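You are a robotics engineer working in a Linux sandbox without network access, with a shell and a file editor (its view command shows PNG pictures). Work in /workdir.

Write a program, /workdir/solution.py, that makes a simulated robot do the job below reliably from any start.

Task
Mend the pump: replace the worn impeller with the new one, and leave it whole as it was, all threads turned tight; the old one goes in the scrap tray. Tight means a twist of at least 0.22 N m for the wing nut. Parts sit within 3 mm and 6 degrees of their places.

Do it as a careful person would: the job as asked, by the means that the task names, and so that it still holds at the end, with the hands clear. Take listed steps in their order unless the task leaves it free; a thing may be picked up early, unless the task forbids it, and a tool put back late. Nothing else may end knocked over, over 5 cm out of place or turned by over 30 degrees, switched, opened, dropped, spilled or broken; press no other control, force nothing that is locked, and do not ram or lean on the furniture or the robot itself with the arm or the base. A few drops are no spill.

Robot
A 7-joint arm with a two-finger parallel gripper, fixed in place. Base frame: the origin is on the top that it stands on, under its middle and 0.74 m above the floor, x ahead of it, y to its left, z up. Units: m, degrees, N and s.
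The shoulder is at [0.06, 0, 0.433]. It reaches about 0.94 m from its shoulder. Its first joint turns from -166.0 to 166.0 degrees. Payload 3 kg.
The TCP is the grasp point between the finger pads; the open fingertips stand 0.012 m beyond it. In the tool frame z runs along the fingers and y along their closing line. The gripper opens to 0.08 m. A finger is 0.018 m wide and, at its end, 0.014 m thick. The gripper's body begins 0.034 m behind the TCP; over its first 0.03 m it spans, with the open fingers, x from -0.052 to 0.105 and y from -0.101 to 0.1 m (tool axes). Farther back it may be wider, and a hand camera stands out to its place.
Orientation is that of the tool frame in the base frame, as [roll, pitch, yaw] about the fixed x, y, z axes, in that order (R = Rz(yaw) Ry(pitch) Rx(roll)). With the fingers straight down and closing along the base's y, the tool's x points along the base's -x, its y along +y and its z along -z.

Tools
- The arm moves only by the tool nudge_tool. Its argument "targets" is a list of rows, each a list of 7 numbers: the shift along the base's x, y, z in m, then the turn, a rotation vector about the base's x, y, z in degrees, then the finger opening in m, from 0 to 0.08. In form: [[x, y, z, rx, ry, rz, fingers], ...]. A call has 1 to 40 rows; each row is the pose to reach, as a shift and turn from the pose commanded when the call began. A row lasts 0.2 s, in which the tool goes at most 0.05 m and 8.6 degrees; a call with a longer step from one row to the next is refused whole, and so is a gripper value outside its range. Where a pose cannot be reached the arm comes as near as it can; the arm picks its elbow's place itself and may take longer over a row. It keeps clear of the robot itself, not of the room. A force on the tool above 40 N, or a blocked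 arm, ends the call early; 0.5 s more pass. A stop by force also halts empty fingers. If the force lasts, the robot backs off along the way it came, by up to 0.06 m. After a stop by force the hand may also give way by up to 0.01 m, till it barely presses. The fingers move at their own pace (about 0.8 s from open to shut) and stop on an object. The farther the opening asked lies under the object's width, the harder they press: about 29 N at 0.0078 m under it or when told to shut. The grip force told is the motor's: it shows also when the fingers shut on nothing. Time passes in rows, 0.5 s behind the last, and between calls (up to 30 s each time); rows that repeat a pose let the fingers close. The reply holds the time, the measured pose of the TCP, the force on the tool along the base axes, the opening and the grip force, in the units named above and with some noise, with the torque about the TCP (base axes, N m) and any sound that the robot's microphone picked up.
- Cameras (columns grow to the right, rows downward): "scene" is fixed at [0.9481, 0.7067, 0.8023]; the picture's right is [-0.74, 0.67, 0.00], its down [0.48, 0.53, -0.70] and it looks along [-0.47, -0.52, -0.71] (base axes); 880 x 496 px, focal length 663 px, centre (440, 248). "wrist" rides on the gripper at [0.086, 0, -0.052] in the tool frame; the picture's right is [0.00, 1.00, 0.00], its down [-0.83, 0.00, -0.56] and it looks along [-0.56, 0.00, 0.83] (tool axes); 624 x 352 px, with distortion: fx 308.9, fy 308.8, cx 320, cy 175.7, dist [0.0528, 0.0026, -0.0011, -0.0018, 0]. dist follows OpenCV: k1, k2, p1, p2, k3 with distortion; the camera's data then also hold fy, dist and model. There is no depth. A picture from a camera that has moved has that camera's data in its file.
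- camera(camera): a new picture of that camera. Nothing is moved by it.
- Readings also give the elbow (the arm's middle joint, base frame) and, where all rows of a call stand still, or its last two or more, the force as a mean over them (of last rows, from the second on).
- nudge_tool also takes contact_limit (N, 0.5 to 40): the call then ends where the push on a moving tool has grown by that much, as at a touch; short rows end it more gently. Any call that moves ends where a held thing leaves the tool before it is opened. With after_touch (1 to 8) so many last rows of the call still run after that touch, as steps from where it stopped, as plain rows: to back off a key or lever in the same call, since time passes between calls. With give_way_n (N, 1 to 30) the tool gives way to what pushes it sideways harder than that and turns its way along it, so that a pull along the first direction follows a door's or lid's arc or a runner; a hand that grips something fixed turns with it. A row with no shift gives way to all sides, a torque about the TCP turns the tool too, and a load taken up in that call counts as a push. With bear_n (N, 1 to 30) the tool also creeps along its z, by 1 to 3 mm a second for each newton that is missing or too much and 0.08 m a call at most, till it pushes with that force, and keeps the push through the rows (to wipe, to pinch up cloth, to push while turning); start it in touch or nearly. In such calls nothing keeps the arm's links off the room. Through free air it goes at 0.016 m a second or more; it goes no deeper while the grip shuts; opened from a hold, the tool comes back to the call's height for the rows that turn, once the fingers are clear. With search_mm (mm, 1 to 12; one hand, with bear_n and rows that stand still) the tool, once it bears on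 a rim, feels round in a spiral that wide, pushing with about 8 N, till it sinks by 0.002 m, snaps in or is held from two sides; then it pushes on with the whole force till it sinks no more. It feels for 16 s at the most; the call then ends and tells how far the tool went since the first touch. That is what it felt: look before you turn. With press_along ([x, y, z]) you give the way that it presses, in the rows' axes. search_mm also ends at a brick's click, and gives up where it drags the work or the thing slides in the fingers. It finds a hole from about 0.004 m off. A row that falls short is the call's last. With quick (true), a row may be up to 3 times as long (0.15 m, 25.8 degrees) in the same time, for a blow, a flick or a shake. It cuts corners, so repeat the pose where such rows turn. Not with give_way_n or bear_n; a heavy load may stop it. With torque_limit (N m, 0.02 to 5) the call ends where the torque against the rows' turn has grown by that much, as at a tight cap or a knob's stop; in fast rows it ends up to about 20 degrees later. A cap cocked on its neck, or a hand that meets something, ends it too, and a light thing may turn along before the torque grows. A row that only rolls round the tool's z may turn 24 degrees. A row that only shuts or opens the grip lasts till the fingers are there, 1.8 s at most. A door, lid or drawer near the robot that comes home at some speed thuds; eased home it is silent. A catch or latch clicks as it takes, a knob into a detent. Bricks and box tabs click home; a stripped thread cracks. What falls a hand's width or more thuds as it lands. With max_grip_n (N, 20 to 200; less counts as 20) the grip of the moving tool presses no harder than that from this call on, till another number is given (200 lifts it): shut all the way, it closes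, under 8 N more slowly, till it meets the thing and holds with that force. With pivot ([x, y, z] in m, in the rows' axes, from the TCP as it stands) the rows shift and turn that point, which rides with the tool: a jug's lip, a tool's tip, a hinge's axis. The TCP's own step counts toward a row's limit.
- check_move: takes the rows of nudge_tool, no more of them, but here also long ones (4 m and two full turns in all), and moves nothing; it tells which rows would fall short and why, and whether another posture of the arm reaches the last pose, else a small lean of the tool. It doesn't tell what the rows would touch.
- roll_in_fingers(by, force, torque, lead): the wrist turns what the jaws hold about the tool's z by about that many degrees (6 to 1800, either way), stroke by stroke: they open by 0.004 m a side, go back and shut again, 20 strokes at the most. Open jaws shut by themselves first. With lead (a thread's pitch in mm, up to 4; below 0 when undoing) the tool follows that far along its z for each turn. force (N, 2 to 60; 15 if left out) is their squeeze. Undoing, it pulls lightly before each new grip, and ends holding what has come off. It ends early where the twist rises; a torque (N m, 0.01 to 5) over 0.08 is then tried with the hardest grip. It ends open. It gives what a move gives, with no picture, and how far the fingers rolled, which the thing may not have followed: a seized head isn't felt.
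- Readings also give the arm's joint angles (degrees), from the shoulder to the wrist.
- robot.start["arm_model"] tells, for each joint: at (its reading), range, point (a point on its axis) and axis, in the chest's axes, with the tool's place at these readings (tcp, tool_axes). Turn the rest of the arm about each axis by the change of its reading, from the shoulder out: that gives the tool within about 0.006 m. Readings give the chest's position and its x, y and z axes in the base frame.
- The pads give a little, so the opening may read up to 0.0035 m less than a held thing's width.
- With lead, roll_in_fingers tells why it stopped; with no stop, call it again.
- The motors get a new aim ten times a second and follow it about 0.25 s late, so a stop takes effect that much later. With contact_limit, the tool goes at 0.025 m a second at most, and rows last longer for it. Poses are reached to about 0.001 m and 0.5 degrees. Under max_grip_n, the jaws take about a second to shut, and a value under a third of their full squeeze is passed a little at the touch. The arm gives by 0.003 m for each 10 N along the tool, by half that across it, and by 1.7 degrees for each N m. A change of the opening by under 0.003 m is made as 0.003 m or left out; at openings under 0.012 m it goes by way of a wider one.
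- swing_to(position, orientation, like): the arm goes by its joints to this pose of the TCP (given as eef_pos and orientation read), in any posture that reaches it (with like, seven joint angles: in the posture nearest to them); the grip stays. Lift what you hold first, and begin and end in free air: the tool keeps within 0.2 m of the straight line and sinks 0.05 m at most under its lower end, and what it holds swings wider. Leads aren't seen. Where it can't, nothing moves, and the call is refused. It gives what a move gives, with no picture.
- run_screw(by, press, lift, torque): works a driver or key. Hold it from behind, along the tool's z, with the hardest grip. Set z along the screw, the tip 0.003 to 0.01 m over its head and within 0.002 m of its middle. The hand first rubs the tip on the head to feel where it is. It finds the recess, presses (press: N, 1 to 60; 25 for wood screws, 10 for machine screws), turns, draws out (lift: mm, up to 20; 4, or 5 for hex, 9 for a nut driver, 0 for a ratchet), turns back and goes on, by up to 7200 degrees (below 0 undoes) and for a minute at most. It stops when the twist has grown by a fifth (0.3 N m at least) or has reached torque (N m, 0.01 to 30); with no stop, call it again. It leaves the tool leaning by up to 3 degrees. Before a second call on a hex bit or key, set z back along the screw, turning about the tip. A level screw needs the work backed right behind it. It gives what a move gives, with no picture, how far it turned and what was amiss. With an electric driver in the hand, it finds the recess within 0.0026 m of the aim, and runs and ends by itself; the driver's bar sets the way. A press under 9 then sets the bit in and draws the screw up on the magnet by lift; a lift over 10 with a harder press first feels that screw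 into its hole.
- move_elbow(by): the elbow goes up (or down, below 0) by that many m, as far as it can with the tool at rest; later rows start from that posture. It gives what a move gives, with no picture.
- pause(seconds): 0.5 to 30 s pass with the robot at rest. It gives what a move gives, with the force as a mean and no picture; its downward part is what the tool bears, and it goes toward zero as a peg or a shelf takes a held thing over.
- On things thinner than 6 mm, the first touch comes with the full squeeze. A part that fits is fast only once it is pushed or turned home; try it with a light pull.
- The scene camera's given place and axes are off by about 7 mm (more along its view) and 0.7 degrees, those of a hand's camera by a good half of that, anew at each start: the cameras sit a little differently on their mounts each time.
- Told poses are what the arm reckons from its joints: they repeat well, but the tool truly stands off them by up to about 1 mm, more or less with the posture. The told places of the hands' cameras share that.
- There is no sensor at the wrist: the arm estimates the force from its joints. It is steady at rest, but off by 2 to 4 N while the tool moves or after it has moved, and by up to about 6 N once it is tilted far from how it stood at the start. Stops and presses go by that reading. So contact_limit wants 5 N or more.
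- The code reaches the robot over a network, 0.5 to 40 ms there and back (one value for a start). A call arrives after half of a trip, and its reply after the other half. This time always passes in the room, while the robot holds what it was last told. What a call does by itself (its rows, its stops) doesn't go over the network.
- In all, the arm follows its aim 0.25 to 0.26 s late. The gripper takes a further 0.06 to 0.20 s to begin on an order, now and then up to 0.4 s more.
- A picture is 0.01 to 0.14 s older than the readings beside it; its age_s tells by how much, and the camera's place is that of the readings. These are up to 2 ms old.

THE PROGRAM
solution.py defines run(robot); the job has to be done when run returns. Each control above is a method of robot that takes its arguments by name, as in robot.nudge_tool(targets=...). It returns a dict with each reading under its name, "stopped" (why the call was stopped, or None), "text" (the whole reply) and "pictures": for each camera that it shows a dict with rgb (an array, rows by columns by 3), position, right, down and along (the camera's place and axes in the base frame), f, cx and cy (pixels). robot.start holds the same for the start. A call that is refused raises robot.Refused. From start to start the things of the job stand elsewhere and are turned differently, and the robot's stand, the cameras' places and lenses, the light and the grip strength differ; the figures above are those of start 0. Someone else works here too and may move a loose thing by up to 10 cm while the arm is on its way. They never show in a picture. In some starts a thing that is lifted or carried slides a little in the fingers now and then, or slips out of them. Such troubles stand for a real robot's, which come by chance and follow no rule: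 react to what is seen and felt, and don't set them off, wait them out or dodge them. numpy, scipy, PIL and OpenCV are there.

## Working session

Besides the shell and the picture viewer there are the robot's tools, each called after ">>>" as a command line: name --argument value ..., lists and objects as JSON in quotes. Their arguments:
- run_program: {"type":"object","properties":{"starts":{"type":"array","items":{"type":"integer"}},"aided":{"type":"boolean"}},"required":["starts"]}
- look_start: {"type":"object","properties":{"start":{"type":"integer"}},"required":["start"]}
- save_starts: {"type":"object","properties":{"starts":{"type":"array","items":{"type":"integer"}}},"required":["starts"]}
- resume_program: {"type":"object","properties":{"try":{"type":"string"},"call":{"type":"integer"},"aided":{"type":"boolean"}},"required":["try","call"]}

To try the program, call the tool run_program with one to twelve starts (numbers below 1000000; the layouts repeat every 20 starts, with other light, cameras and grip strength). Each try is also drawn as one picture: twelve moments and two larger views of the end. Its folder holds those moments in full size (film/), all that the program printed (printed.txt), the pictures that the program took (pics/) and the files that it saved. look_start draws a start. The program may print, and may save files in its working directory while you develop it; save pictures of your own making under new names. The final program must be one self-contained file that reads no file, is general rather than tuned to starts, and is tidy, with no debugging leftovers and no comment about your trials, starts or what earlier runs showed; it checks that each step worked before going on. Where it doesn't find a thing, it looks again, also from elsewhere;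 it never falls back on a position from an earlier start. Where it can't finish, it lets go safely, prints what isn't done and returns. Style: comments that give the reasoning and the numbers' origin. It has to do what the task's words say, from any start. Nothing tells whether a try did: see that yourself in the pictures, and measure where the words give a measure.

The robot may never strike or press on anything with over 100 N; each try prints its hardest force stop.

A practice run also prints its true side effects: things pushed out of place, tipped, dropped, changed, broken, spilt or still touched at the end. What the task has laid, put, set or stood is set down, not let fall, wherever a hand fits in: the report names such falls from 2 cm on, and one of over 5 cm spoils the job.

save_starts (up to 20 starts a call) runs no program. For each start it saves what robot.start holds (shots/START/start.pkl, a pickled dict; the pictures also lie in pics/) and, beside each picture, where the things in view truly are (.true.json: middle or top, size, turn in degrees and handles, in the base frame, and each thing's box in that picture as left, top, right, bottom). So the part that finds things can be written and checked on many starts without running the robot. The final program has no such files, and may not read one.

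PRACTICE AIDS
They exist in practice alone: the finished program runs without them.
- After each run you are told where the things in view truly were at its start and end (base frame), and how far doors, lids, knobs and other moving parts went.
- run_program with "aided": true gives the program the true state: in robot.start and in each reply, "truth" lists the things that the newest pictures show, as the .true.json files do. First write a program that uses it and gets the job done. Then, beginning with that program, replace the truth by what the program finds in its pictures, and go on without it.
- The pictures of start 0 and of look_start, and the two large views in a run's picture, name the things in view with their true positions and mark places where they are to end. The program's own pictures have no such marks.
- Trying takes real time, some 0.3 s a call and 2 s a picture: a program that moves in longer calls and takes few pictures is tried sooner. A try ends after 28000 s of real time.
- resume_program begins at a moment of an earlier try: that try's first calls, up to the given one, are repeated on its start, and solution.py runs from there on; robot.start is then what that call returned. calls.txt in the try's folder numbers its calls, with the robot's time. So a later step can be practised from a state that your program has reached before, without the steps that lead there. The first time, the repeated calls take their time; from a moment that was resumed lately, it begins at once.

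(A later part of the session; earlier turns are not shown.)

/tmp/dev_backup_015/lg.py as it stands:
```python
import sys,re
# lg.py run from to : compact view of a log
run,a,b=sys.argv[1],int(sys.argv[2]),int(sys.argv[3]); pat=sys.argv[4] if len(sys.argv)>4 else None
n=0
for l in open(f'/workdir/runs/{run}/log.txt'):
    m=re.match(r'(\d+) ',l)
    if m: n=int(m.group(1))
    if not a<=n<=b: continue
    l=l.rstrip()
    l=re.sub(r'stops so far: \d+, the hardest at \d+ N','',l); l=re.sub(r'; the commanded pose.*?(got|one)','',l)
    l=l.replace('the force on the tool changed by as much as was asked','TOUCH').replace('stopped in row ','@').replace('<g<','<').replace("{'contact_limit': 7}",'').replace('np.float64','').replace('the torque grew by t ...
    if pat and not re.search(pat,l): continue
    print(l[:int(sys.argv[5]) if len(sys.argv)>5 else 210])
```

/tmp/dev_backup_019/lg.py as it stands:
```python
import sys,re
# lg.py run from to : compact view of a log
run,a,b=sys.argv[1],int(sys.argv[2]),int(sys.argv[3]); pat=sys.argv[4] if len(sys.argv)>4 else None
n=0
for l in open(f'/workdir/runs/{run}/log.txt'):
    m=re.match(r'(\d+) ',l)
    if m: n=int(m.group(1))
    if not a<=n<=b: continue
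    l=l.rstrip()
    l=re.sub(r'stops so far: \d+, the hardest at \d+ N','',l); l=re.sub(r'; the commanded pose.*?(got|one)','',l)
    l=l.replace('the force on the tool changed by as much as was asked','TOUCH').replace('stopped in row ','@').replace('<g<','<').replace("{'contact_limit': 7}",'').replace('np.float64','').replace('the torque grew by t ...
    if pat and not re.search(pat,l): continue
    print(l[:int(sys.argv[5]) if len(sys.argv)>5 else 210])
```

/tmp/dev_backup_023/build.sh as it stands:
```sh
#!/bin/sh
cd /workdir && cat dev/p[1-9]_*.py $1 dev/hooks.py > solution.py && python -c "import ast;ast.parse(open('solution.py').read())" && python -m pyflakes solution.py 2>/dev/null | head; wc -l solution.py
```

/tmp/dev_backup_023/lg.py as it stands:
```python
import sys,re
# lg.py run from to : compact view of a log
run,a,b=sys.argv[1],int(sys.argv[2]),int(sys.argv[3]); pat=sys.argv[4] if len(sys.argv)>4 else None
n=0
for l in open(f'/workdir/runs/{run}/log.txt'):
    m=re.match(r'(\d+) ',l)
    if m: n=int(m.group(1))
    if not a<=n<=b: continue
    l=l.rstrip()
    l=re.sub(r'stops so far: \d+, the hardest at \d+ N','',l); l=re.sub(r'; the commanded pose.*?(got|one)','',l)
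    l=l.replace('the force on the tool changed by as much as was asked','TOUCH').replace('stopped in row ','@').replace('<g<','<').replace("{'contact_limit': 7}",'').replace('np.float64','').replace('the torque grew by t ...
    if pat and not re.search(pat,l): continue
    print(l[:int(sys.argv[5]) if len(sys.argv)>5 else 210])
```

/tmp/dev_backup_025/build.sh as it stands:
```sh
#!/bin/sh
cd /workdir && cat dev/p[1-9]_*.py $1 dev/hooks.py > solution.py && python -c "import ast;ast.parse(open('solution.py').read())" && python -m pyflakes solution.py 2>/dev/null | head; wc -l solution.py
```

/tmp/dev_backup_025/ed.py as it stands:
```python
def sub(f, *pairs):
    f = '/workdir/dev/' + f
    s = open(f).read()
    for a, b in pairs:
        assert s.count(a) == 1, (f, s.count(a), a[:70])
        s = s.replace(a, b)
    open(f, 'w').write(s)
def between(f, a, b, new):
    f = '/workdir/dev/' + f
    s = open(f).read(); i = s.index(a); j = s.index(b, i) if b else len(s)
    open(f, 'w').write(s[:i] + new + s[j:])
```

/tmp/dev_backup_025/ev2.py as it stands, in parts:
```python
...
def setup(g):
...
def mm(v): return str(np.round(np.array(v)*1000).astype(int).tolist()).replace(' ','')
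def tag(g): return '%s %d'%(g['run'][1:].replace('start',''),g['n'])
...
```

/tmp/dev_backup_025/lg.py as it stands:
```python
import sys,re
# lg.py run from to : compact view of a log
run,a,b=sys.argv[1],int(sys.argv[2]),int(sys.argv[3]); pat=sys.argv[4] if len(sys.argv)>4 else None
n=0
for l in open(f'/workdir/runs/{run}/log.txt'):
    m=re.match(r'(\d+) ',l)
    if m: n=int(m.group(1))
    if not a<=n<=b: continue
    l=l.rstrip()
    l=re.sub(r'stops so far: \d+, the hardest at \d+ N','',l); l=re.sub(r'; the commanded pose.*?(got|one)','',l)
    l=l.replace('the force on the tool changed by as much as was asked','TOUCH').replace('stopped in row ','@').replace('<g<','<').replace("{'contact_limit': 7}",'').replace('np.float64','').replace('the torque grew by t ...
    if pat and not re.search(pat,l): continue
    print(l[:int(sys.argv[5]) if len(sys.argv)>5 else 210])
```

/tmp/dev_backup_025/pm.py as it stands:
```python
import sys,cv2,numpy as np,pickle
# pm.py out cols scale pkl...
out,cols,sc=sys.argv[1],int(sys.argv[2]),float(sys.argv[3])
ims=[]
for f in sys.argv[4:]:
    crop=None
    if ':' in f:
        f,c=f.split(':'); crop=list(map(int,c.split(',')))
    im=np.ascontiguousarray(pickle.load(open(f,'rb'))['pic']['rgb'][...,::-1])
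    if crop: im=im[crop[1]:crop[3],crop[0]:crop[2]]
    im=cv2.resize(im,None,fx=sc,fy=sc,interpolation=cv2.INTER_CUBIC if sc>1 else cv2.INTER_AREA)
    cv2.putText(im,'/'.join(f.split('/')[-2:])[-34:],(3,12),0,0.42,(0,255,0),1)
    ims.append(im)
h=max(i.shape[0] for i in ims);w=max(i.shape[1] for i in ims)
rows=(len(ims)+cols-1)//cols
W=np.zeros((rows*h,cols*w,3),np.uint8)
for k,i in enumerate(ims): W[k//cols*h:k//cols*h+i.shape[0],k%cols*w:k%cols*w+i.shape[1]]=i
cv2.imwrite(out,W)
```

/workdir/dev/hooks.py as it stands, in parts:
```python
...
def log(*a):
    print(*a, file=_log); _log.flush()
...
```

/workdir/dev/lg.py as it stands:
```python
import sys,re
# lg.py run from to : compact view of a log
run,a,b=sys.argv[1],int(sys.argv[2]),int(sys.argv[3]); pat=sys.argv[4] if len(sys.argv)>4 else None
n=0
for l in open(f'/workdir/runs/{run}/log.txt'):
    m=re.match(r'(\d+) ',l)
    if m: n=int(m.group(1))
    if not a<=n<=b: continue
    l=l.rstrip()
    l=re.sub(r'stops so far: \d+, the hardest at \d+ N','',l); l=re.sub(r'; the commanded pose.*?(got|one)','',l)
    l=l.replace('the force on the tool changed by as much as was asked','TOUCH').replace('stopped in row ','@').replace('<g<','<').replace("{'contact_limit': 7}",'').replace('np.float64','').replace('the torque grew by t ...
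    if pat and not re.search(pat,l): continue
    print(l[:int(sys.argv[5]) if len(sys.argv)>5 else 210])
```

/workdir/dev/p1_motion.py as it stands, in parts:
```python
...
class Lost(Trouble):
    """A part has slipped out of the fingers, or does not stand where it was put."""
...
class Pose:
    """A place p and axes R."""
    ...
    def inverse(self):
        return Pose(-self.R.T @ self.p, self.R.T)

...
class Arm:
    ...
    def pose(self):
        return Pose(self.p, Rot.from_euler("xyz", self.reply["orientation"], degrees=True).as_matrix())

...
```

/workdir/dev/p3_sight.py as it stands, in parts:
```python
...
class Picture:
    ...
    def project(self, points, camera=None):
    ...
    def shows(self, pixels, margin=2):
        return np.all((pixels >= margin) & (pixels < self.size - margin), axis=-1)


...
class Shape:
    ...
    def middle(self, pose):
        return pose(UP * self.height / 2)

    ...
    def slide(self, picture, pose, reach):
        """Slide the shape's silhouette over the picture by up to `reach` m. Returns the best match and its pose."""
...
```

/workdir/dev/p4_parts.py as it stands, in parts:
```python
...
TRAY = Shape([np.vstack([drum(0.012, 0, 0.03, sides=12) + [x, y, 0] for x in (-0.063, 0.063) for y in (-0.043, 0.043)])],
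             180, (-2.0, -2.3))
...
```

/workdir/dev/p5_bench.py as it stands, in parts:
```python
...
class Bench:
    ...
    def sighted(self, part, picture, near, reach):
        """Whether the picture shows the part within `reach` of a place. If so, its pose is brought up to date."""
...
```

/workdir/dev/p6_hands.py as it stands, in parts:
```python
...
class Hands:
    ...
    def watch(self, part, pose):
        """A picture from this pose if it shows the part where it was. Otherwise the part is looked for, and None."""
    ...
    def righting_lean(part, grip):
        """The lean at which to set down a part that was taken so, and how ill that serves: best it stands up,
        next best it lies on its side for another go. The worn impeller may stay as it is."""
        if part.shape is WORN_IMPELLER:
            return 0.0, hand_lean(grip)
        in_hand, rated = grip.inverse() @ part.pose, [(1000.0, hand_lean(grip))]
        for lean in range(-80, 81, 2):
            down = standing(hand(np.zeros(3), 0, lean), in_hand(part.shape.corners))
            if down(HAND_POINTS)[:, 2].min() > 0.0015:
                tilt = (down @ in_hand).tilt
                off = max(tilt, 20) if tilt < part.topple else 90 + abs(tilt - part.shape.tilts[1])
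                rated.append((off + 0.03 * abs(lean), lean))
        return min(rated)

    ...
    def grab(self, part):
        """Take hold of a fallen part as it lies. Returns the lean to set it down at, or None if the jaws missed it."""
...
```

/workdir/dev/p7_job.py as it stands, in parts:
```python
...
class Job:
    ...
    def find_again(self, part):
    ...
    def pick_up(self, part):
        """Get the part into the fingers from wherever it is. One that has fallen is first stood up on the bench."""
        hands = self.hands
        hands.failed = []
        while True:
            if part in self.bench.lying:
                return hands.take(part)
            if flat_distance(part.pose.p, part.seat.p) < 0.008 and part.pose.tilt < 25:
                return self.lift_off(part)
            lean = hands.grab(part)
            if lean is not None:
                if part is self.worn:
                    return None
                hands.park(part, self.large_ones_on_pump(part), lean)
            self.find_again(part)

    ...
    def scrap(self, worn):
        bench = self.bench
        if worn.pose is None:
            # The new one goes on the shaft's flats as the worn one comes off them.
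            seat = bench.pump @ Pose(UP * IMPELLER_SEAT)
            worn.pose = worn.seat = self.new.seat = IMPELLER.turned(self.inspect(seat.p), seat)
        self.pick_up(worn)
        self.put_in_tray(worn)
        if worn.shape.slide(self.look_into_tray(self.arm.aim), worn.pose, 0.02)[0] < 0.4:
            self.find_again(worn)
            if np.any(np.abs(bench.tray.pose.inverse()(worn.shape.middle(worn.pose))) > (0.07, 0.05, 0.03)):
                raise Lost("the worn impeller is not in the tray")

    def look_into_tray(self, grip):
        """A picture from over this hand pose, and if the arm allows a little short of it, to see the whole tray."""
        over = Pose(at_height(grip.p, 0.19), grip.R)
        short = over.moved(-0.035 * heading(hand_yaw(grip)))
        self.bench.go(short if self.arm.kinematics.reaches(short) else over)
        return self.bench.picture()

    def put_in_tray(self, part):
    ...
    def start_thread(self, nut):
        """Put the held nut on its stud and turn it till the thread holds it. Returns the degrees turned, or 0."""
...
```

```bash
cd /workdir; sed -i 's/for lean in range(-80, 81, 2):/for lean in range(-50, 81, 2):   # with the camera lower still, the wrist finds no room/' dev/p6_hands.py; grep -oE '^[0-9]+ PIC.*scrap tray\([^)]*\) y[-0-9.]+' runs/027_start0/log.txt | sed -E 's/ PIC.*(scrap tray)/ \1/' | awk '$1>380' | head -12; cat > /tmp/t20.py <<'EOF'
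exec(open('/workdir/dev/ev2.py').read())
for g in [g for g in G if g['run']=='027_start0' and g['n']>455][:5]:
    j,b,P,part,pics,pairs,others=setup(g); T=[t for k,t in g['others'] if k=='tray']
    b.tray.pose=Pose([0.813,0.148,0]); b.lying=[b.tray]; out=[]
    for q in pics:
        sh=q.shows(q.project(b.tray.pose(TRAY.corners))).all(); ok=sh and b.sighted(b.tray,q,b.tray.pose.p,0.12)
        out.append((bool(sh),bool(ok),mm(b.tray.pose.p)))
    print(tag(g),T and mm(T[-1]['centre']),out)
EOF
python /tmp/t20.py; python dev/pm.py /tmp/m1.png 3 0.66 $(ls runs/027_start0/c0{48[5-9],49[0-9],50[0-1]}.pkl 2>/dev/null | awk 'NR%2==1' | head -3) $(ls runs/027_start0/c0{46,47}*.pkl | tail -6 | awk 'NR%2==1')
```

```text
489 scrap tray(811, 151, 15) y-180.0
514 scrap tray(812, 151, 15) y-180.0
540 scrap tray(813, 152, 15) y180.0
566 scrap tray(815, 153, 15) y180.0
592 scrap tray(816, 153, 15) y180.0
618 scrap tray(817, 154, 15) y180.0
644 scrap tray(818, 155, 15) y180.0
670 scrap tray(819, 156, 15) y180.0
697 scrap tray(820, 157, 15) y180.0
726 scrap tray(819, 153, 15) y-179.0
752 scrap tray(821, 154, 15) y-179.0
778 scrap tray(823, 154, 15) y-179.0
27_0 462 [810,150,15] [(True, True, '[810,149,0]'), (True, True, '[810,153,0]'), (True, True, '[811,148,0]')]
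27_0 489 [811,151,15] [(True, True, '[812,150,0]'), (True, True, '[811,149,0]'), (True, True, '[808,150,0]')]
27_0 514 [812,151,15] [(False, False, '[813,148,0]'), (True, True, '[811,154,0]'), (True, True, '[811,150,0]')]
27_0 540 [813,152,15] [(False, False, '[813,148,0]'), (True, True, '[813,155,0]'), (True, True, '[812,150,0]')]
27_0 566 [815,153,15] [(False, False, '[813,148,0]'), (True, True, '[815,156,0]'), (True, True, '[814,151,0]')]
```

View /tmp/m1.png

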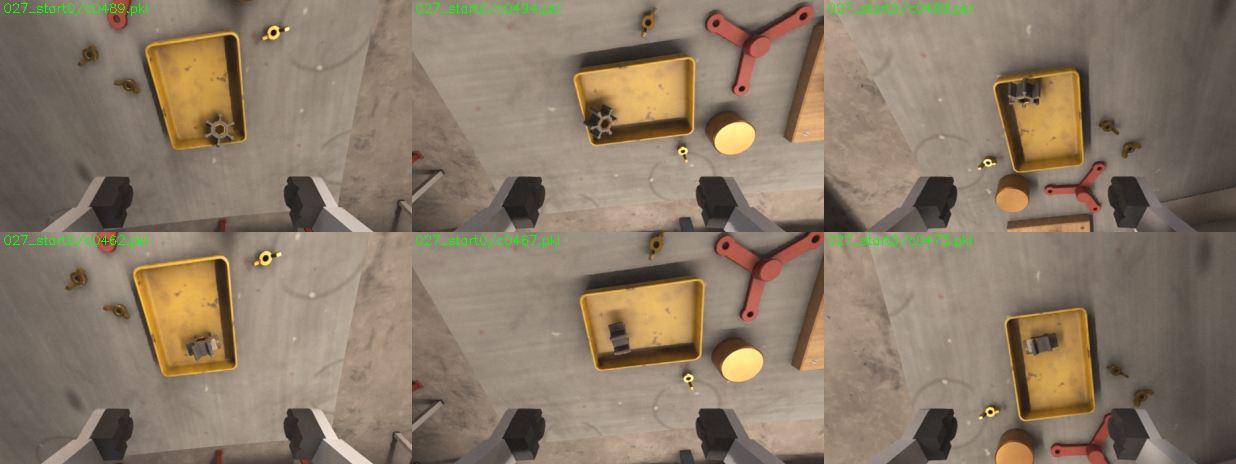

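```bash
cd /workdir; cat > /tmp/e5.py <<'EOF'
exec(open('/workdir/dev/ed.py').read())
sub('p7_job.py',
('''            lean = hands.grab(part)
''','''            if part is self.worn and len(hands.failed) > 2 and self.in_tray(part):
                return None   # it has slipped into a corner of the tray, and more tries would only push that about
            lean = hands.grab(part)
'''),
('''        self.put_in_tray(worn)
        if worn.shape.slide(self.look_into_tray(self.arm.aim), worn.pose, 0.02)[0] < 0.4:
            self.find_again(worn)
            if np.any(np.abs(bench.tray.pose.inverse()(worn.shape.middle(worn.pose))) > (0.07, 0.05, 0.03)):
                raise Lost("the worn impeller is not in the tray")
''','''        if worn.in_hand:
            self.put_in_tray(worn)
            if worn.shape.slide(self.look_into_tray(self.arm.aim), worn.pose, 0.02)[0] < 0.4:   # it matches by about 0.75
                self.find_again(worn)
        if not self.in_tray(worn):
            raise Lost("the worn impeller is not in the tray")

    def in_tray(self, part):
        return np.all(np.abs(self.bench.tray.pose.inverse()(part.shape.middle(part.pose))) < (0.068, 0.048, 0.034))
'''))
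EOF
python /tmp/e5.py; dev/build.sh
```

```text
1893 solution.py
```

>>> run_program --starts '[100,101,102,103,105,106,107,108,110,111,115,119]' --aided true

```text
start 100: the program ran to its end; ended at 1380 s after 943 calls; force stops 1, the hardest at 40 N; side effects: none; picture: runs/028_start100/film.png
truly, at the start (base frame, m): new impeller middle [0.493, 0.064, 0.01], turned -174.0 degrees; impeller cup middle [0.48, 0.17, 0.076], turned 180.0 degrees; clamp yoke middle [0.48, 0.156, 0.105], turned 180.0 degrees; wing nut middle [0.48, 0.114, 0.109], turned -180.0 degrees; wing nut middle [0.528, 0.198, 0.109], turned -180.0 degrees; wing nut middle [0.432, 0.198, 0.109], turned -180.0 degrees; pump scrap top [0.81, 0.15, 0.004], turned 180.0 degrees; wire spool middle [0.418, -0.377, 0.323], turned -125.0 degrees; penetrating oil can middle [0.62, -0.39, 0.381], turned 0.0 degrees; pump leaflet middle [0.409, -0.127, 0.133], turned -167.0 degrees
truly, at the end (base frame, m): impeller cup middle [0.48, 0.17, 0.076], turned -180.0 degrees; clamp yoke middle [0.481, 0.156, 0.104], turned 180.0 degrees; wing nut middle [0.48, 0.114, 0.109], turned -46.0 degrees; wing nut middle [0.528, 0.198, 0.109], turned -31.0 degrees; wing nut middle [0.432, 0.198, 0.109], turned 141.0 degrees; worn impeller middle [0.811, 0.149, 0.014], turned 101.0 degrees; pump scrap top [0.811, 0.15, 0.004], turned 180.0 degrees; pump leaflet middle [0.409, -0.127, 0.133], turned -167.0 degrees; scrap tray middle [0.811, 0.15, 0.015], turned 180.0 degrees
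The pump is mended.

start 101: the program ran to its end; ended at 1296 s after 874 calls; force stops 0; side effects: none; picture: runs/028_start101/film.png
truly, at the start (base frame, m): new impeller middle [0.244, 0.119, 0.01], turned 36.0 degrees; impeller cup middle [0.48, 0.07, 0.076], turned 180.0 degrees; clamp yoke middle [0.48, 0.056, 0.105], turned 180.0 degrees; wing nut middle [0.48, 0.014, 0.109], turned -180.0 degrees; wing nut middle [0.528, 0.098, 0.109], turned -180.0 degrees; wing nut middle [0.432, 0.098, 0.109], turned -180.0 degrees; pump scrap top [0.81, 0.05, 0.004], turned 180.0 degrees
truly, at the end (base frame, m): impeller cup middle [0.481, 0.07, 0.076], turned 180.0 degrees; clamp yoke middle [0.48, 0.056, 0.104], turned 180.0 degrees; wing nut middle [0.48, 0.014, 0.109], turned 174.0 degrees; wing nut middle [0.528, 0.098, 0.109], turned 14.0 degrees; wing nut middle [0.432, 0.098, 0.109], turned 144.0 degrees; worn impeller middle [0.81, 0.052, 0.014], turned 153.0 degrees; pump scrap top [0.811, 0.05, 0.004], turned -180.0 degrees; pump leaflet middle [0.611, -0.294, 0.133], turned 178.0 degrees; scrap tray middle [0.811, 0.05, 0.015], turned -180.0 degrees
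The pump is mended.

start 102: the program ran to its end; ended at 1341 s after 935 calls; force stops 0; side effects: none; picture: runs/028_start102/film.png
truly, at the start (base frame, m): new impeller middle [0.283, 0.202, 0.01], turned -150.0 degrees; impeller cup middle [0.48, 0.07, 0.076], turned 180.0 degrees; clamp yoke middle [0.48, 0.056, 0.105], turned 180.0 degrees; wing nut middle [0.48, 0.014, 0.109], turned 180.0 degrees; wing nut middle [0.529, 0.098, 0.109], turned 180.0 degrees; wing nut middle [0.432, 0.098, 0.109], turned 180.0 degrees; pump scrap top [0.81, 0.05, 0.004], turned 180.0 degrees
truly, at the end (base frame, m): impeller cup middle [0.481, 0.07, 0.076], turned -180.0 degrees; clamp yoke middle [0.48, 0.055, 0.104], turned 180.0 degrees; wing nut middle [0.48, 0.014, 0.109], turned 176.0 degrees; wing nut middle [0.529, 0.098, 0.109], turned -33.0 degrees; wing nut middle [0.432, 0.098, 0.109], turned 9.0 degrees; worn impeller middle [0.81, 0.051, 0.014], turned 154.0 degrees; pump scrap top [0.811, 0.05, 0.004], turned -180.0 degrees; pump leaflet middle [0.485, -0.239, 0.133], turned 173.0 degrees; scrap tray middle [0.811, 0.05, 0.015], turned -180.0 degrees
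The pump is mended.

start 103: the program ran to its end; ended at 1286 s after 877 calls; force stops 0; side effects: none; picture: runs/028_start103/film.png
truly, at the start (base frame, m): new impeller middle [0.484, -0.076, 0.01], turned -50.0 degrees; impeller cup middle [0.43, 0.12, 0.076], turned 180.0 degrees; clamp yoke middle [0.43, 0.106, 0.105], turned 180.0 degrees; wing nut middle [0.43, 0.064, 0.109], turned 180.0 degrees; wing nut middle [0.479, 0.148, 0.109], turned 180.0 degrees; wing nut middle [0.382, 0.148, 0.109], turned 180.0 degrees; pump scrap top [0.76, 0.1, 0.004], turned 180.0 degrees; scrap tray middle [0.76, 0.1, 0.015], turned 180.0 degrees
truly, at the end (base frame, m): impeller cup middle [0.431, 0.12, 0.076], turned -180.0 degrees; clamp yoke middle [0.431, 0.106, 0.104], turned 180.0 degrees; wing nut middle [0.43, 0.064, 0.109], turned 142.0 degrees; wing nut middle [0.479, 0.148, 0.109], turned 35.0 degrees; wing nut middle [0.382, 0.148, 0.109], turned 159.0 degrees; worn impeller middle [0.759, 0.104, 0.014], turned 98.0 degrees; pump scrap top [0.761, 0.1, 0.004], turned 180.0 degrees; pump leaflet middle [0.47, -0.241, 0.133], turned 178.0 degrees; scrap tray middle [0.761, 0.1, 0.015], turned 180.0 degrees
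The pump is mended.

start 105: the program ran to its end; ended at 1332 s after 917 calls; force stops 0; side effects: none; picture: runs/028_start105/film.png
truly, at the start (base frame, m): new impeller middle [0.277, 0.025, 0.01], turned 138.0 degrees; impeller cup middle [0.48, 0.07, 0.076], turned 180.0 degrees; clamp yoke middle [0.48, 0.056, 0.105], turned 180.0 degrees; wing nut middle [0.48, 0.014, 0.109], turned 180.0 degrees; wing nut middle [0.529, 0.098, 0.109], turned 180.0 degrees; wing nut middle [0.432, 0.098, 0.109], turned 180.0 degrees; pump scrap top [0.81, 0.05, 0.004], turned 180.0 degrees; pump leaflet middle [0.587, -0.254, 0.133], turned -173.0 degrees
truly, at the end (base frame, m): impeller cup middle [0.481, 0.07, 0.076], turned 180.0 degrees; clamp yoke middle [0.481, 0.055, 0.104], turned 180.0 degrees; wing nut middle [0.48, 0.014, 0.109], turned -58.0 degrees; wing nut middle [0.529, 0.098, 0.109], turned -39.0 degrees; wing nut middle [0.432, 0.098, 0.109], turned -48.0 degrees; worn impeller middle [0.811, 0.047, 0.014], turned 153.0 degrees; pump scrap top [0.811, 0.05, 0.004], turned -180.0 degrees; pump leaflet middle [0.587, -0.254, 0.133], turned -173.0 degrees; scrap tray middle [0.811, 0.05, 0.015], turned -180.0 degrees
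The pump is mended.

start 106: the program ran to its end; ended at 1371 s after 929 calls; force stops 0; side effects: none; picture: runs/028_start106/film.png
truly, at the start (base frame, m): new impeller middle [0.34, 0.243, 0.01], turned 87.0 degrees; impeller cup middle [0.29, 0.389, 0.076], turned -135.0 degrees; clamp yoke middle [0.3, 0.379, 0.105], turned -135.0 degrees; wing nut middle [0.329, 0.349, 0.109], turned -135.0 degrees; wing nut middle [0.304, 0.443, 0.109], turned -135.0 degrees; wing nut middle [0.236, 0.374, 0.109], turned -135.0 degrees; pump scrap top [0.537, 0.608, 0.004], turned -135.0 degrees; scrap tray middle [0.537, 0.608, 0.015], turned -135.0 degrees
truly, at the end (base frame, m): impeller cup middle [0.29, 0.389, 0.076], turned -135.0 degrees; clamp yoke middle [0.299, 0.379, 0.104], turned -135.0 degrees; wing nut middle [0.329, 0.349, 0.109], turned -135.0 degrees; wing nut middle [0.304, 0.443, 0.109], turned 21.0 degrees; wing nut middle [0.236, 0.374, 0.109], turned -165.0 degrees; worn impeller middle [0.549, 0.602, 0.014], turned -69.0 degrees; pump scrap top [0.538, 0.609, 0.004], turned -135.0 degrees; pump leaflet middle [0.534, 0.176, 0.133], turned -125.0 degrees; scrap tray middle [0.538, 0.609, 0.015], turned -135.0 degrees
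The pump is mended.

start 107: the program ran to its end; ended at 1327 s after 901 calls; force stops 0; side effects: none; picture: runs/028_start107/film.png
truly, at the start (base frame, m): new impeller middle [0.182, 0.474, 0.01], turned -173.0 degrees; impeller cup middle [0.29, 0.389, 0.076], turned -135.0 degrees; clamp yoke middle [0.3, 0.379, 0.105], turned -135.0 degrees; wing nut middle [0.329, 0.349, 0.109], turned -135.0 degrees; wing nut middle [0.304, 0.443, 0.109], turned -135.0 degrees; wing nut middle [0.236, 0.374, 0.109], turned -135.0 degrees; pump scrap top [0.537, 0.608, 0.004], turned -135.0 degrees; pump leaflet middle [0.517, 0.187, 0.133], turned -132.0 degrees; penetrating oil can middle [0.785, 0.092, 0.381], turned 45.0 degrees; wire spool middle [0.633, -0.042, 0.323], turned -80.0 degrees; scrap tray middle [0.537, 0.608, 0.015], turned -135.0 degrees
truly, at the end (base frame, m): impeller cup middle [0.29, 0.389, 0.076], turned -135.0 degrees; clamp yoke middle [0.3, 0.38, 0.104], turned -135.0 degrees; wing nut middle [0.329, 0.349, 0.109], turned -136.0 degrees; wing nut middle [0.304, 0.443, 0.109], turned -103.0 degrees; wing nut middle [0.236, 0.374, 0.109], turned -167.0 degrees; worn impeller middle [0.539, 0.611, 0.014], turned -158.0 degrees; pump scrap top [0.538, 0.609, 0.004], turned -135.0 degrees; pump leaflet middle [0.517, 0.187, 0.133], turned -132.0 degrees; scrap tray middle [0.538, 0.609, 0.015], turned -135.0 degrees
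The pump is mended.

start 108: the program ran to its end; ended at 1409 s after 959 calls; force stops 0; side effects: none; picture: runs/028_start108/film.png
truly, at the start (base frame, m): new impeller middle [0.267, 0.219, 0.01], turned 6.0 degrees; impeller cup middle [0.48, 0.17, 0.076], turned 180.0 degrees; clamp yoke middle [0.48, 0.156, 0.105], turned 180.0 degrees; wing nut middle [0.48, 0.114, 0.109], turned 180.0 degrees; wing nut middle [0.529, 0.198, 0.109], turned 180.0 degrees; wing nut middle [0.432, 0.198, 0.109], turned 180.0 degrees; pump scrap top [0.81, 0.15, 0.004], turned 180.0 degrees
truly, at the end (base frame, m): impeller cup middle [0.48, 0.17, 0.076], turned 178.0 degrees; clamp yoke middle [0.492, 0.176, 0.104], turned -60.0 degrees; wing nut middle [0.48, 0.114, 0.109], turned 141.0 degrees; wing nut middle [0.529, 0.198, 0.109], turned 22.0 degrees; wing nut middle [0.432, 0.198, 0.109], turned 157.0 degrees; worn impeller middle [0.811, 0.153, 0.014], turned 102.0 degrees; pump scrap top [0.811, 0.15, 0.004], turned 180.0 degrees; pump leaflet middle [0.517, -0.121, 0.133], turned 165.0 degrees; scrap tray middle [0.811, 0.15, 0.015], turned 180.0 degrees
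The pump is mended.

start 110: the program ran to its end; ended at 1589 s after 1086 calls; force stops 0; side effects: none; picture: runs/028_start110/film.png
truly, at the start (base frame, m): new impeller middle [0.447, 0.304, 0.01], turned 4.0 degrees; impeller cup middle [0.48, 0.17, 0.076], turned 180.0 degrees; clamp yoke middle [0.48, 0.156, 0.105], turned 180.0 degrees; wing nut middle [0.48, 0.114, 0.109], turned 180.0 degrees; wing nut middle [0.529, 0.198, 0.109], turned 180.0 degrees; wing nut middle [0.432, 0.198, 0.109], turned 180.0 degrees; pump scrap top [0.81, 0.15, 0.004], turned 180.0 degrees
truly, at the end (base frame, m): impeller cup middle [0.481, 0.17, 0.076], turned 180.0 degrees; clamp yoke middle [0.481, 0.156, 0.104], turned 180.0 degrees; wing nut middle [0.48, 0.114, 0.109], turned 147.0 degrees; wing nut middle [0.529, 0.198, 0.109], turned -13.0 degrees; wing nut middle [0.432, 0.198, 0.109], turned 161.0 degrees; worn impeller middle [0.814, 0.148, 0.014], turned 101.0 degrees; pump scrap top [0.811, 0.15, 0.004], turned 180.0 degrees; pump leaflet middle [0.507, -0.125, 0.133], turned -169.0 degrees; scrap tray middle [0.811, 0.15, 0.015], turned 180.0 degrees
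The pump is mended.

start 111: the program ran to its end; ended at 1296 s after 896 calls; force stops 0; side effects: none; picture: runs/028_start111/film.png
truly, at the start (base frame, m): new impeller middle [0.194, 0.269, 0.01], turned -36.0 degrees; impeller cup middle [0.48, 0.17, 0.076], turned 180.0 degrees; clamp yoke middle [0.48, 0.156, 0.105], turned 180.0 degrees; wing nut middle [0.48, 0.114, 0.109], turned 180.0 degrees; wing nut middle [0.529, 0.198, 0.109], turned 180.0 degrees; wing nut middle [0.432, 0.198, 0.109], turned 180.0 degrees; pump scrap top [0.81, 0.15, 0.004], turned 180.0 degrees; pump leaflet middle [0.538, -0.073, 0.133], turned 177.0 degrees
truly, at the end (base frame, m): impeller cup middle [0.481, 0.17, 0.076], turned 180.0 degrees; clamp yoke middle [0.481, 0.155, 0.104], turned 180.0 degrees; wing nut middle [0.48, 0.114, 0.109], turned 178.0 degrees; wing nut middle [0.529, 0.198, 0.109], turned 18.0 degrees; wing nut middle [0.432, 0.198, 0.109], turned 152.0 degrees; worn impeller middle [0.813, 0.148, 0.014], turned 101.0 degrees; pump scrap top [0.811, 0.15, 0.004], turned 180.0 degrees; pump leaflet middle [0.538, -0.073, 0.133], turned 177.0 degrees; scrap tray middle [0.811, 0.15, 0.015], turned 180.0 degrees
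The pump is mended.

start 115: the program ran to its end; ended at 1369 s after 919 calls; force stops 0; side effects: none; picture: runs/028_start115/film.png
truly, at the start (base frame, m): new impeller middle [0.064, -0.23, 0.01], turned 173.0 degrees; impeller cup middle [0.07, -0.48, 0.076], turned 90.0 degrees; clamp yoke middle [0.056, -0.48, 0.105], turned 90.0 degrees; wing nut middle [0.014, -0.48, 0.109], turned 90.0 degrees; wing nut middle [0.098, -0.528, 0.109], turned 90.0 degrees; wing nut middle [0.098, -0.431, 0.109], turned 90.0 degrees; pump scrap top [0.05, -0.81, 0.004], turned 90.0 degrees; pump leaflet middle [-0.174, -0.433, 0.133], turned 94.0 degrees; wire spool middle [-0.477, -0.26, 0.323], turned 27.0 degrees; wire spool middle [-0.477, -0.183, 0.323], turned 68.0 degrees
truly, at the end (base frame, m): impeller cup middle [0.07, -0.48, 0.076], turned 150.0 degrees; clamp yoke middle [0.056, -0.481, 0.104], turned 90.0 degrees; wing nut middle [0.014, -0.48, 0.109], turned 66.0 degrees; wing nut middle [0.098, -0.528, 0.109], turned -76.0 degrees; wing nut middle [0.098, -0.431, 0.109], turned -140.0 degrees; worn impeller middle [0.047, -0.794, 0.014], turned -121.0 degrees; pump scrap top [0.05, -0.811, 0.004], turned 90.0 degrees; pump leaflet middle [-0.174, -0.433, 0.133], turned 94.0 degrees; scrap tray middle [0.05, -0.811, 0.015], turned 90.0 degrees
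The pump is mended.

start 119: the program ran to its end; ended at 1307 s after 902 calls; force stops 0; side effects: none; picture: runs/028_start119/film.png
truly, at the start (base frame, m): new impeller middle [0.237, 0.187, 0.01], turned -95.0 degrees; impeller cup middle [0.43, 0.07, 0.076], turned 180.0 degrees; clamp yoke middle [0.43, 0.056, 0.105], turned 180.0 degrees; wing nut middle [0.43, 0.014, 0.109], turned 180.0 degrees; wing nut middle [0.479, 0.098, 0.109], turned 180.0 degrees; wing nut middle [0.382, 0.098, 0.109], turned 180.0 degrees; pump scrap top [0.76, 0.05, 0.004], turned 180.0 degrees; pump leaflet middle [0.401, -0.21, 0.133], turned -171.0 degrees; penetrating oil can middle [0.57, -0.49, 0.381], turned 0.0 degrees
truly, at the end (base frame, m): impeller cup middle [0.43, 0.069, 0.076], turned 180.0 degrees; clamp yoke middle [0.431, 0.056, 0.104], turned 180.0 degrees; wing nut middle [0.43, 0.014, 0.109], turned -6.0 degrees; wing nut middle [0.479, 0.098, 0.109], turned 153.0 degrees; wing nut middle [0.382, 0.098, 0.109], turned 137.0 degrees; worn impeller middle [0.76, 0.049, 0.014], turned 154.0 degrees; pump scrap top [0.761, 0.05, 0.004], turned 180.0 degrees; pump leaflet middle [0.401, -0.21, 0.133], turned -171.0 degrees; scrap tray middle [0.761, 0.05, 0.015], turned 180.0 degrees
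The pump is mended.
```

```bash
cd /workdir; cat > dev/an.sh <<'EOF'
#!/bin/bash
# anomalies of a run
for d in /workdir/runs/$1_start*; do echo "== ${d##*start}"; awk '/^[0-9]+ /{n=$1} /passed its limit|blocked|REFUSED|fell short|unflip/{print substr($0,1,170)} /   >> (INJ|SLIP|find_again|grab)|>> (close_on|seated|insert).*False|>> watch.*False|start_thread.*, 0\)/{print n, $0}' $d/log.txt | sed 's/   >> //; s/ impeller//; s/ wing nut//; s/np.False_/False/' | cut -c1-170 | head -${2:-12}; done
EOF
chmod +x dev/an.sh; dev/an.sh 028; grep -h run_down runs/028_start*/log.txt | grep '>>' | sed -E 's/.*nut., //; s/\)//' | tr '\n' ';'
```

```text
== 100
494 741s feel_to<take<pick_up<fit [658.2, 189.8, 21.2] y63.0 l-0 F [-1, -1, 1] T -0.16 w43.6 j [99, 30, 27, -64] {'contact_limit': 7} stops so far: 1, the hardest at 40 N
497 SLIPPED
515 find_again ('yoke', '[659.3, 192.2, 0.0] y34.2', 0, True)
== 101
== 102
656 watch ('second', False, '[775.3, -86.1, -0.0] y103.9')
== 103
== 105
640 watch ('second', False, '[780.9, -49.8, 0.0] y-86.5')
== 106
774 watch ('third', False, '[261.5, 528.6, -0.0] y-153.1')
779 watch ('third', False, '[229.3, 500.5, 0.0] y-147.7')
801 watch ('third', False, '[385.9, 547.4, -0.0] y156.8')
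== 107
334 SLIPPED
342 find_again ('third', '[329.3, 349.3, 106.0] y164.8', 0, False)
350 SLIPPED
358 find_again ('third', '[329.2, 349.4, 106.0] y164.7', 0, False)
== 108
416 SLIPPED
433 find_again ('new', '[504.8, 298.3, 0.0] y9.1', 0, True)
532 seated ('yoke', False, [2.5, -0.0, 3.1], -1.8, 1.6)
552 watch ('yoke', False, '[669.3, 49.1, -0.0] y-9.3')
== 110
462 seated ('new', False, [1.3, 0.7, 6.1], -0.5, 2.0)
517 seated ('new', False, [1.1, 0.8, 6.2], -0.2, 1.4)
544 watch ('new', False, '[463.5, 289.8, -0.0] y-7.3')
596 seated ('new', False, [0.7, 0.8, 6.5], 0.1, 1.5)
661 watch ('cup', False, '[635.2, 70.0, 0.0] y-143.2')
== 111
== 115
534 watch ('first', False, '[54.0, -679.6, -0.0] y-23.4')
== 119
6.117, 0.66, 0.0152;6.155, 0.6, 0.0152;6.136, 0.61, 0.0149;6.085, 0.6, 0.0152;6.11, 0.56, 0.0152;6.115, 0.58, 0.0152;6.089, 0.82, 0.0144;6.106, 0.67, 0.0147;6.11, 0.57, 0.0147;6.041, 0.56, 0.0149;6.093, 0.62, 0.0149;6.088, 0.58, 0.0149;6.107, 0.6, 0.0151;6.147, 0.57, 0.0148;6.14, 0.56, 0.0148;6.072, 0.59, 0.0148;6.103, 0.62, 0.015;6.105, 0.69, 0.0148;6.041, 0.57, 0.0147;6.107, 0.61, 0.0147;6.112, 0.67, 0.0147;6.09, 0.56, 0.0148;6.101, 0.61, 0.0148;6.111, 0.59, 0.0148;6.058, 0.66, 0.0148;6.091, 0.65, 0.0148;6.096, 0.68, 0.0148;6.104, 0.62, 0.0152;6.119, 0.56, 0.0152;6.14, 0.57, 0.0151;6.053, 0.79, 0.0145;6.113, 0.6, 0.0149;6.135, 0.66, 0.0149;6.076, 0.56, 0.0148;6.137, 0.64, 0.0148;6.112, 0.57, 0.0148;
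```

```bash
cd /workdir; python dev/lg.py 028_start110 424 462 '' 175 | grep -vE 'travel<go|rise<' ; echo; python dev/lg.py 028_start110 488 517 'insert|close_on|PIC|let_go' 175 | grep -vE 'travel<go|rise<'
```

```text
424 616s feel_to<lower<set_down<park [375.4, 284.6, 22.9] y-47.9 l12 F [-1, 2, 1] T 0.14 w44.7 j [135, 55, 5, 35]  @3: TOUCH
425 617s jaws<let_go<set_down<park [375.5, 284.6, 22.8] y-47.9 l12 F [-1, 2, 1] T 0.14 w59.7 j [135, 55, 5, 35]
   >> park ('new impeller', '[375.6, 284.4, 0.0] y42.2')
427 619s jaws<take<pick_up<fit [374.6, 284.8, 72.9] y-47.9 l12 F [-1, 1, -1] T -0.06 w79.7 j [141, 51, 10, 41]
431 PIC watch<take<pick_up new impeller(375, 285, 10) y42.0 t0
   >> watch ('new impeller', True, '[375.0, 285.7, 0.0] y42.6')
435 PIC watch<take<pick_up
   >> watch ('new impeller', True, '[375.4, 284.8, -0.0] y42.2')
436 636s jaws<take<pick_up<fit [375.6, 284.1, 66.2] y-47.8 l0 F [-1, 2, 0] T 0.09 w59.7 j [144, 15, 2, 77]
437 640s feel_to<take<pick_up<fit [375.1, 285.0, 16.9] y-47.8 l0 F [-1, 1, 0] T 0.13 w59.7 j [140, 16, -2, 76] 
438 642s jaws<close_on<take<pick_up [375.1, 284.9, 16.9] y-47.8 l0 F [-1, 1, 0] T 0.13 w44.9 j [140, 16, -2, 76]
439 642s jaws<close_on<take<pick_up [375.1, 284.9, 16.9] y-47.8 l0 F [-1, 1, 0] T 0.13 w44.9 j [140, 16, -2, 76]
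   >> close_on ('new impeller', True, '[375.1, 285.2, -0.0] y42.1', [0.2, -0.0, 16.9])
443 650s feel_to<lower<insert<fit [480.4, 170.4, 98.1] y-29.9 l0 F [0, 2, 1] T 0.14 w44.9 j [142, 14, 9, 41]  @13: TOUCH
444 651s feel_to<lower<insert<fit [480.4, 170.3, 97.9] y-30.0 l0 F [1, 2, 1] T 0.14 w44.9 j [142, 14, 9, 41]  @3: TOUCH
445 652s press<insert<fit [480.1, 170.3, 94.5] y-30.0 l0 F [-3, 0, 12] T 0.2 w44.9 j [141, 14, 9, 41]
446 654s press<insert<fit [480.3, 170.1, 91.9] y-29.9 l-0 F [-1, 1, 13] T 0.23 w44.9 j [141, 14, 8, 41]
447 655s press<insert<fit [480.2, 170.2, 90.6] y-29.9 l-0 F [-2, 1, 17] T 0.22 w44.9 j [141, 14, 8, 41]
448 656s press<insert<fit [480.2, 170.2, 90.5] y-29.9 l0 F [-3, 0, 19] T 0.22 w44.9 j [141, 14, 8, 41]
449 656s press<insert<fit [480.2, 170.2, 90.5] y-29.9 l-0 F [4, 3, 0] T 0.23 w44.9 j [141, 14, 8, 41]
450 658s press<insert<fit [480.2, 170.2, 90.5] y-29.9 l0 F [-3, 0, 20] T 0.22 w44.9 j [141, 14, 8, 41]
451 659s press<insert<fit [480.2, 170.2, 90.5] y-29.9 l-0 F [4, 3, 1] T 0.21 w44.9 j [141, 14, 8, 41]
   >> insert ('new impeller', True)
452 660s jaws<let_go<fit [479.4, 169.5, 90.1] y-29.9 l-0 F [2, 2, 0] T 0.23 w59.9 j [141, 14, 8, 41]
454 662s jaws<inspect<seated<fit [479.7, 169.7, 140.4] y-29.9 l0 F [0, 1, 1] T 0.16 w80.0 j [144, 11, 14, 43]
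458 PIC inspect<seated<fit new impeller(480, 170, 84) y60.0 t0
462 PIC inspect<seated<fit
   >> seated ('new impeller', False, [1.3, 0.7, 6.1], -0.5, 2.0)

489 PIC watch<take<pick_up
492 724s jaws<close_on<take<pick_up [374.9, 284.8, 17.1] y87.7 l-0 F [0, 2, 1] T 0.09 w44.9 j [140, -16, -2, -32]
493 724s jaws<close_on<take<pick_up [374.9, 284.8, 17.1] y87.7 l-0 F [0, 2, 1] T 0.07 w44.9 j [140, -16, -2, -32]
   >> close_on ('new impeller', True, '[374.2, 284.5, 0.0] y-2.5', [0.4, -0.0, 17.1])
497 732s feel_to<lower<insert<fit [480.4, 170.4, 98.2] y90.2 l-0 F [0, 1, 1] T 0.13 w44.9 j [142, -10, 9, -60]  @13: TOUCH
498 733s feel_to<lower<insert<fit [480.4, 170.4, 98.2] y90.2 l-0 F [0, 1, 1] T 0.15 w44.9 j [142, -10, 9, -60]  @3: TOUCH
499 734s press<insert<fit [480.4, 170.5, 96.0] y90.2 l-0 F [-4, -1, 14] T 0.08 w44.9 j [142, -10, 9, -60]
500 735s press<insert<fit [480.5, 170.5, 95.3] y90.2 l-0 F [-5, -2, 17] T 0.1 w44.9 j [142, -10, 8, -59]
501 736s press<insert<fit [480.3, 170.5, 92.5] y90.2 l-0 F [-4, -1, 12] T 0.14 w44.9 j [141, -11, 8, -59]
502 737s press<insert<fit [480.6, 170.4, 90.3] y90.2 l-0 F [-4, -1, 14] T 0.14 w44.9 j [141, -11, 8, -59]
503 738s press<insert<fit [480.7, 170.4, 90.3] y90.2 l-0 F [-6, -2, 19] T 0.14 w44.9 j [141, -11, 8, -59]
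504 739s press<insert<fit [480.6, 170.4, 90.3] y90.2 l-0 F [0, 1, 1] T 0.15 w44.9 j [141, -11, 8, -59]
505 741s press<insert<fit [480.7, 170.4, 90.2] y90.2 l-0 F [-6, -2, 20] T 0.13 w44.9 j [141, -11, 8, -59]
506 742s press<insert<fit [480.6, 170.4, 90.2] y90.2 l-0 F [0, 1, 1] T 0.13 w44.9 j [141, -11, 8, -59]
   >> insert ('new impeller', True)
507 743s jaws<let_go<fit [480.6, 170.4, 90.1] y90.2 l-0 F [0, 1, 0] T 0.17 w59.9 j [141, -11, 8, -59]
513 PIC inspect<seated<fit new impeller(480, 170, 83) y60.0 t0
517 PIC inspect<seated<fit
```

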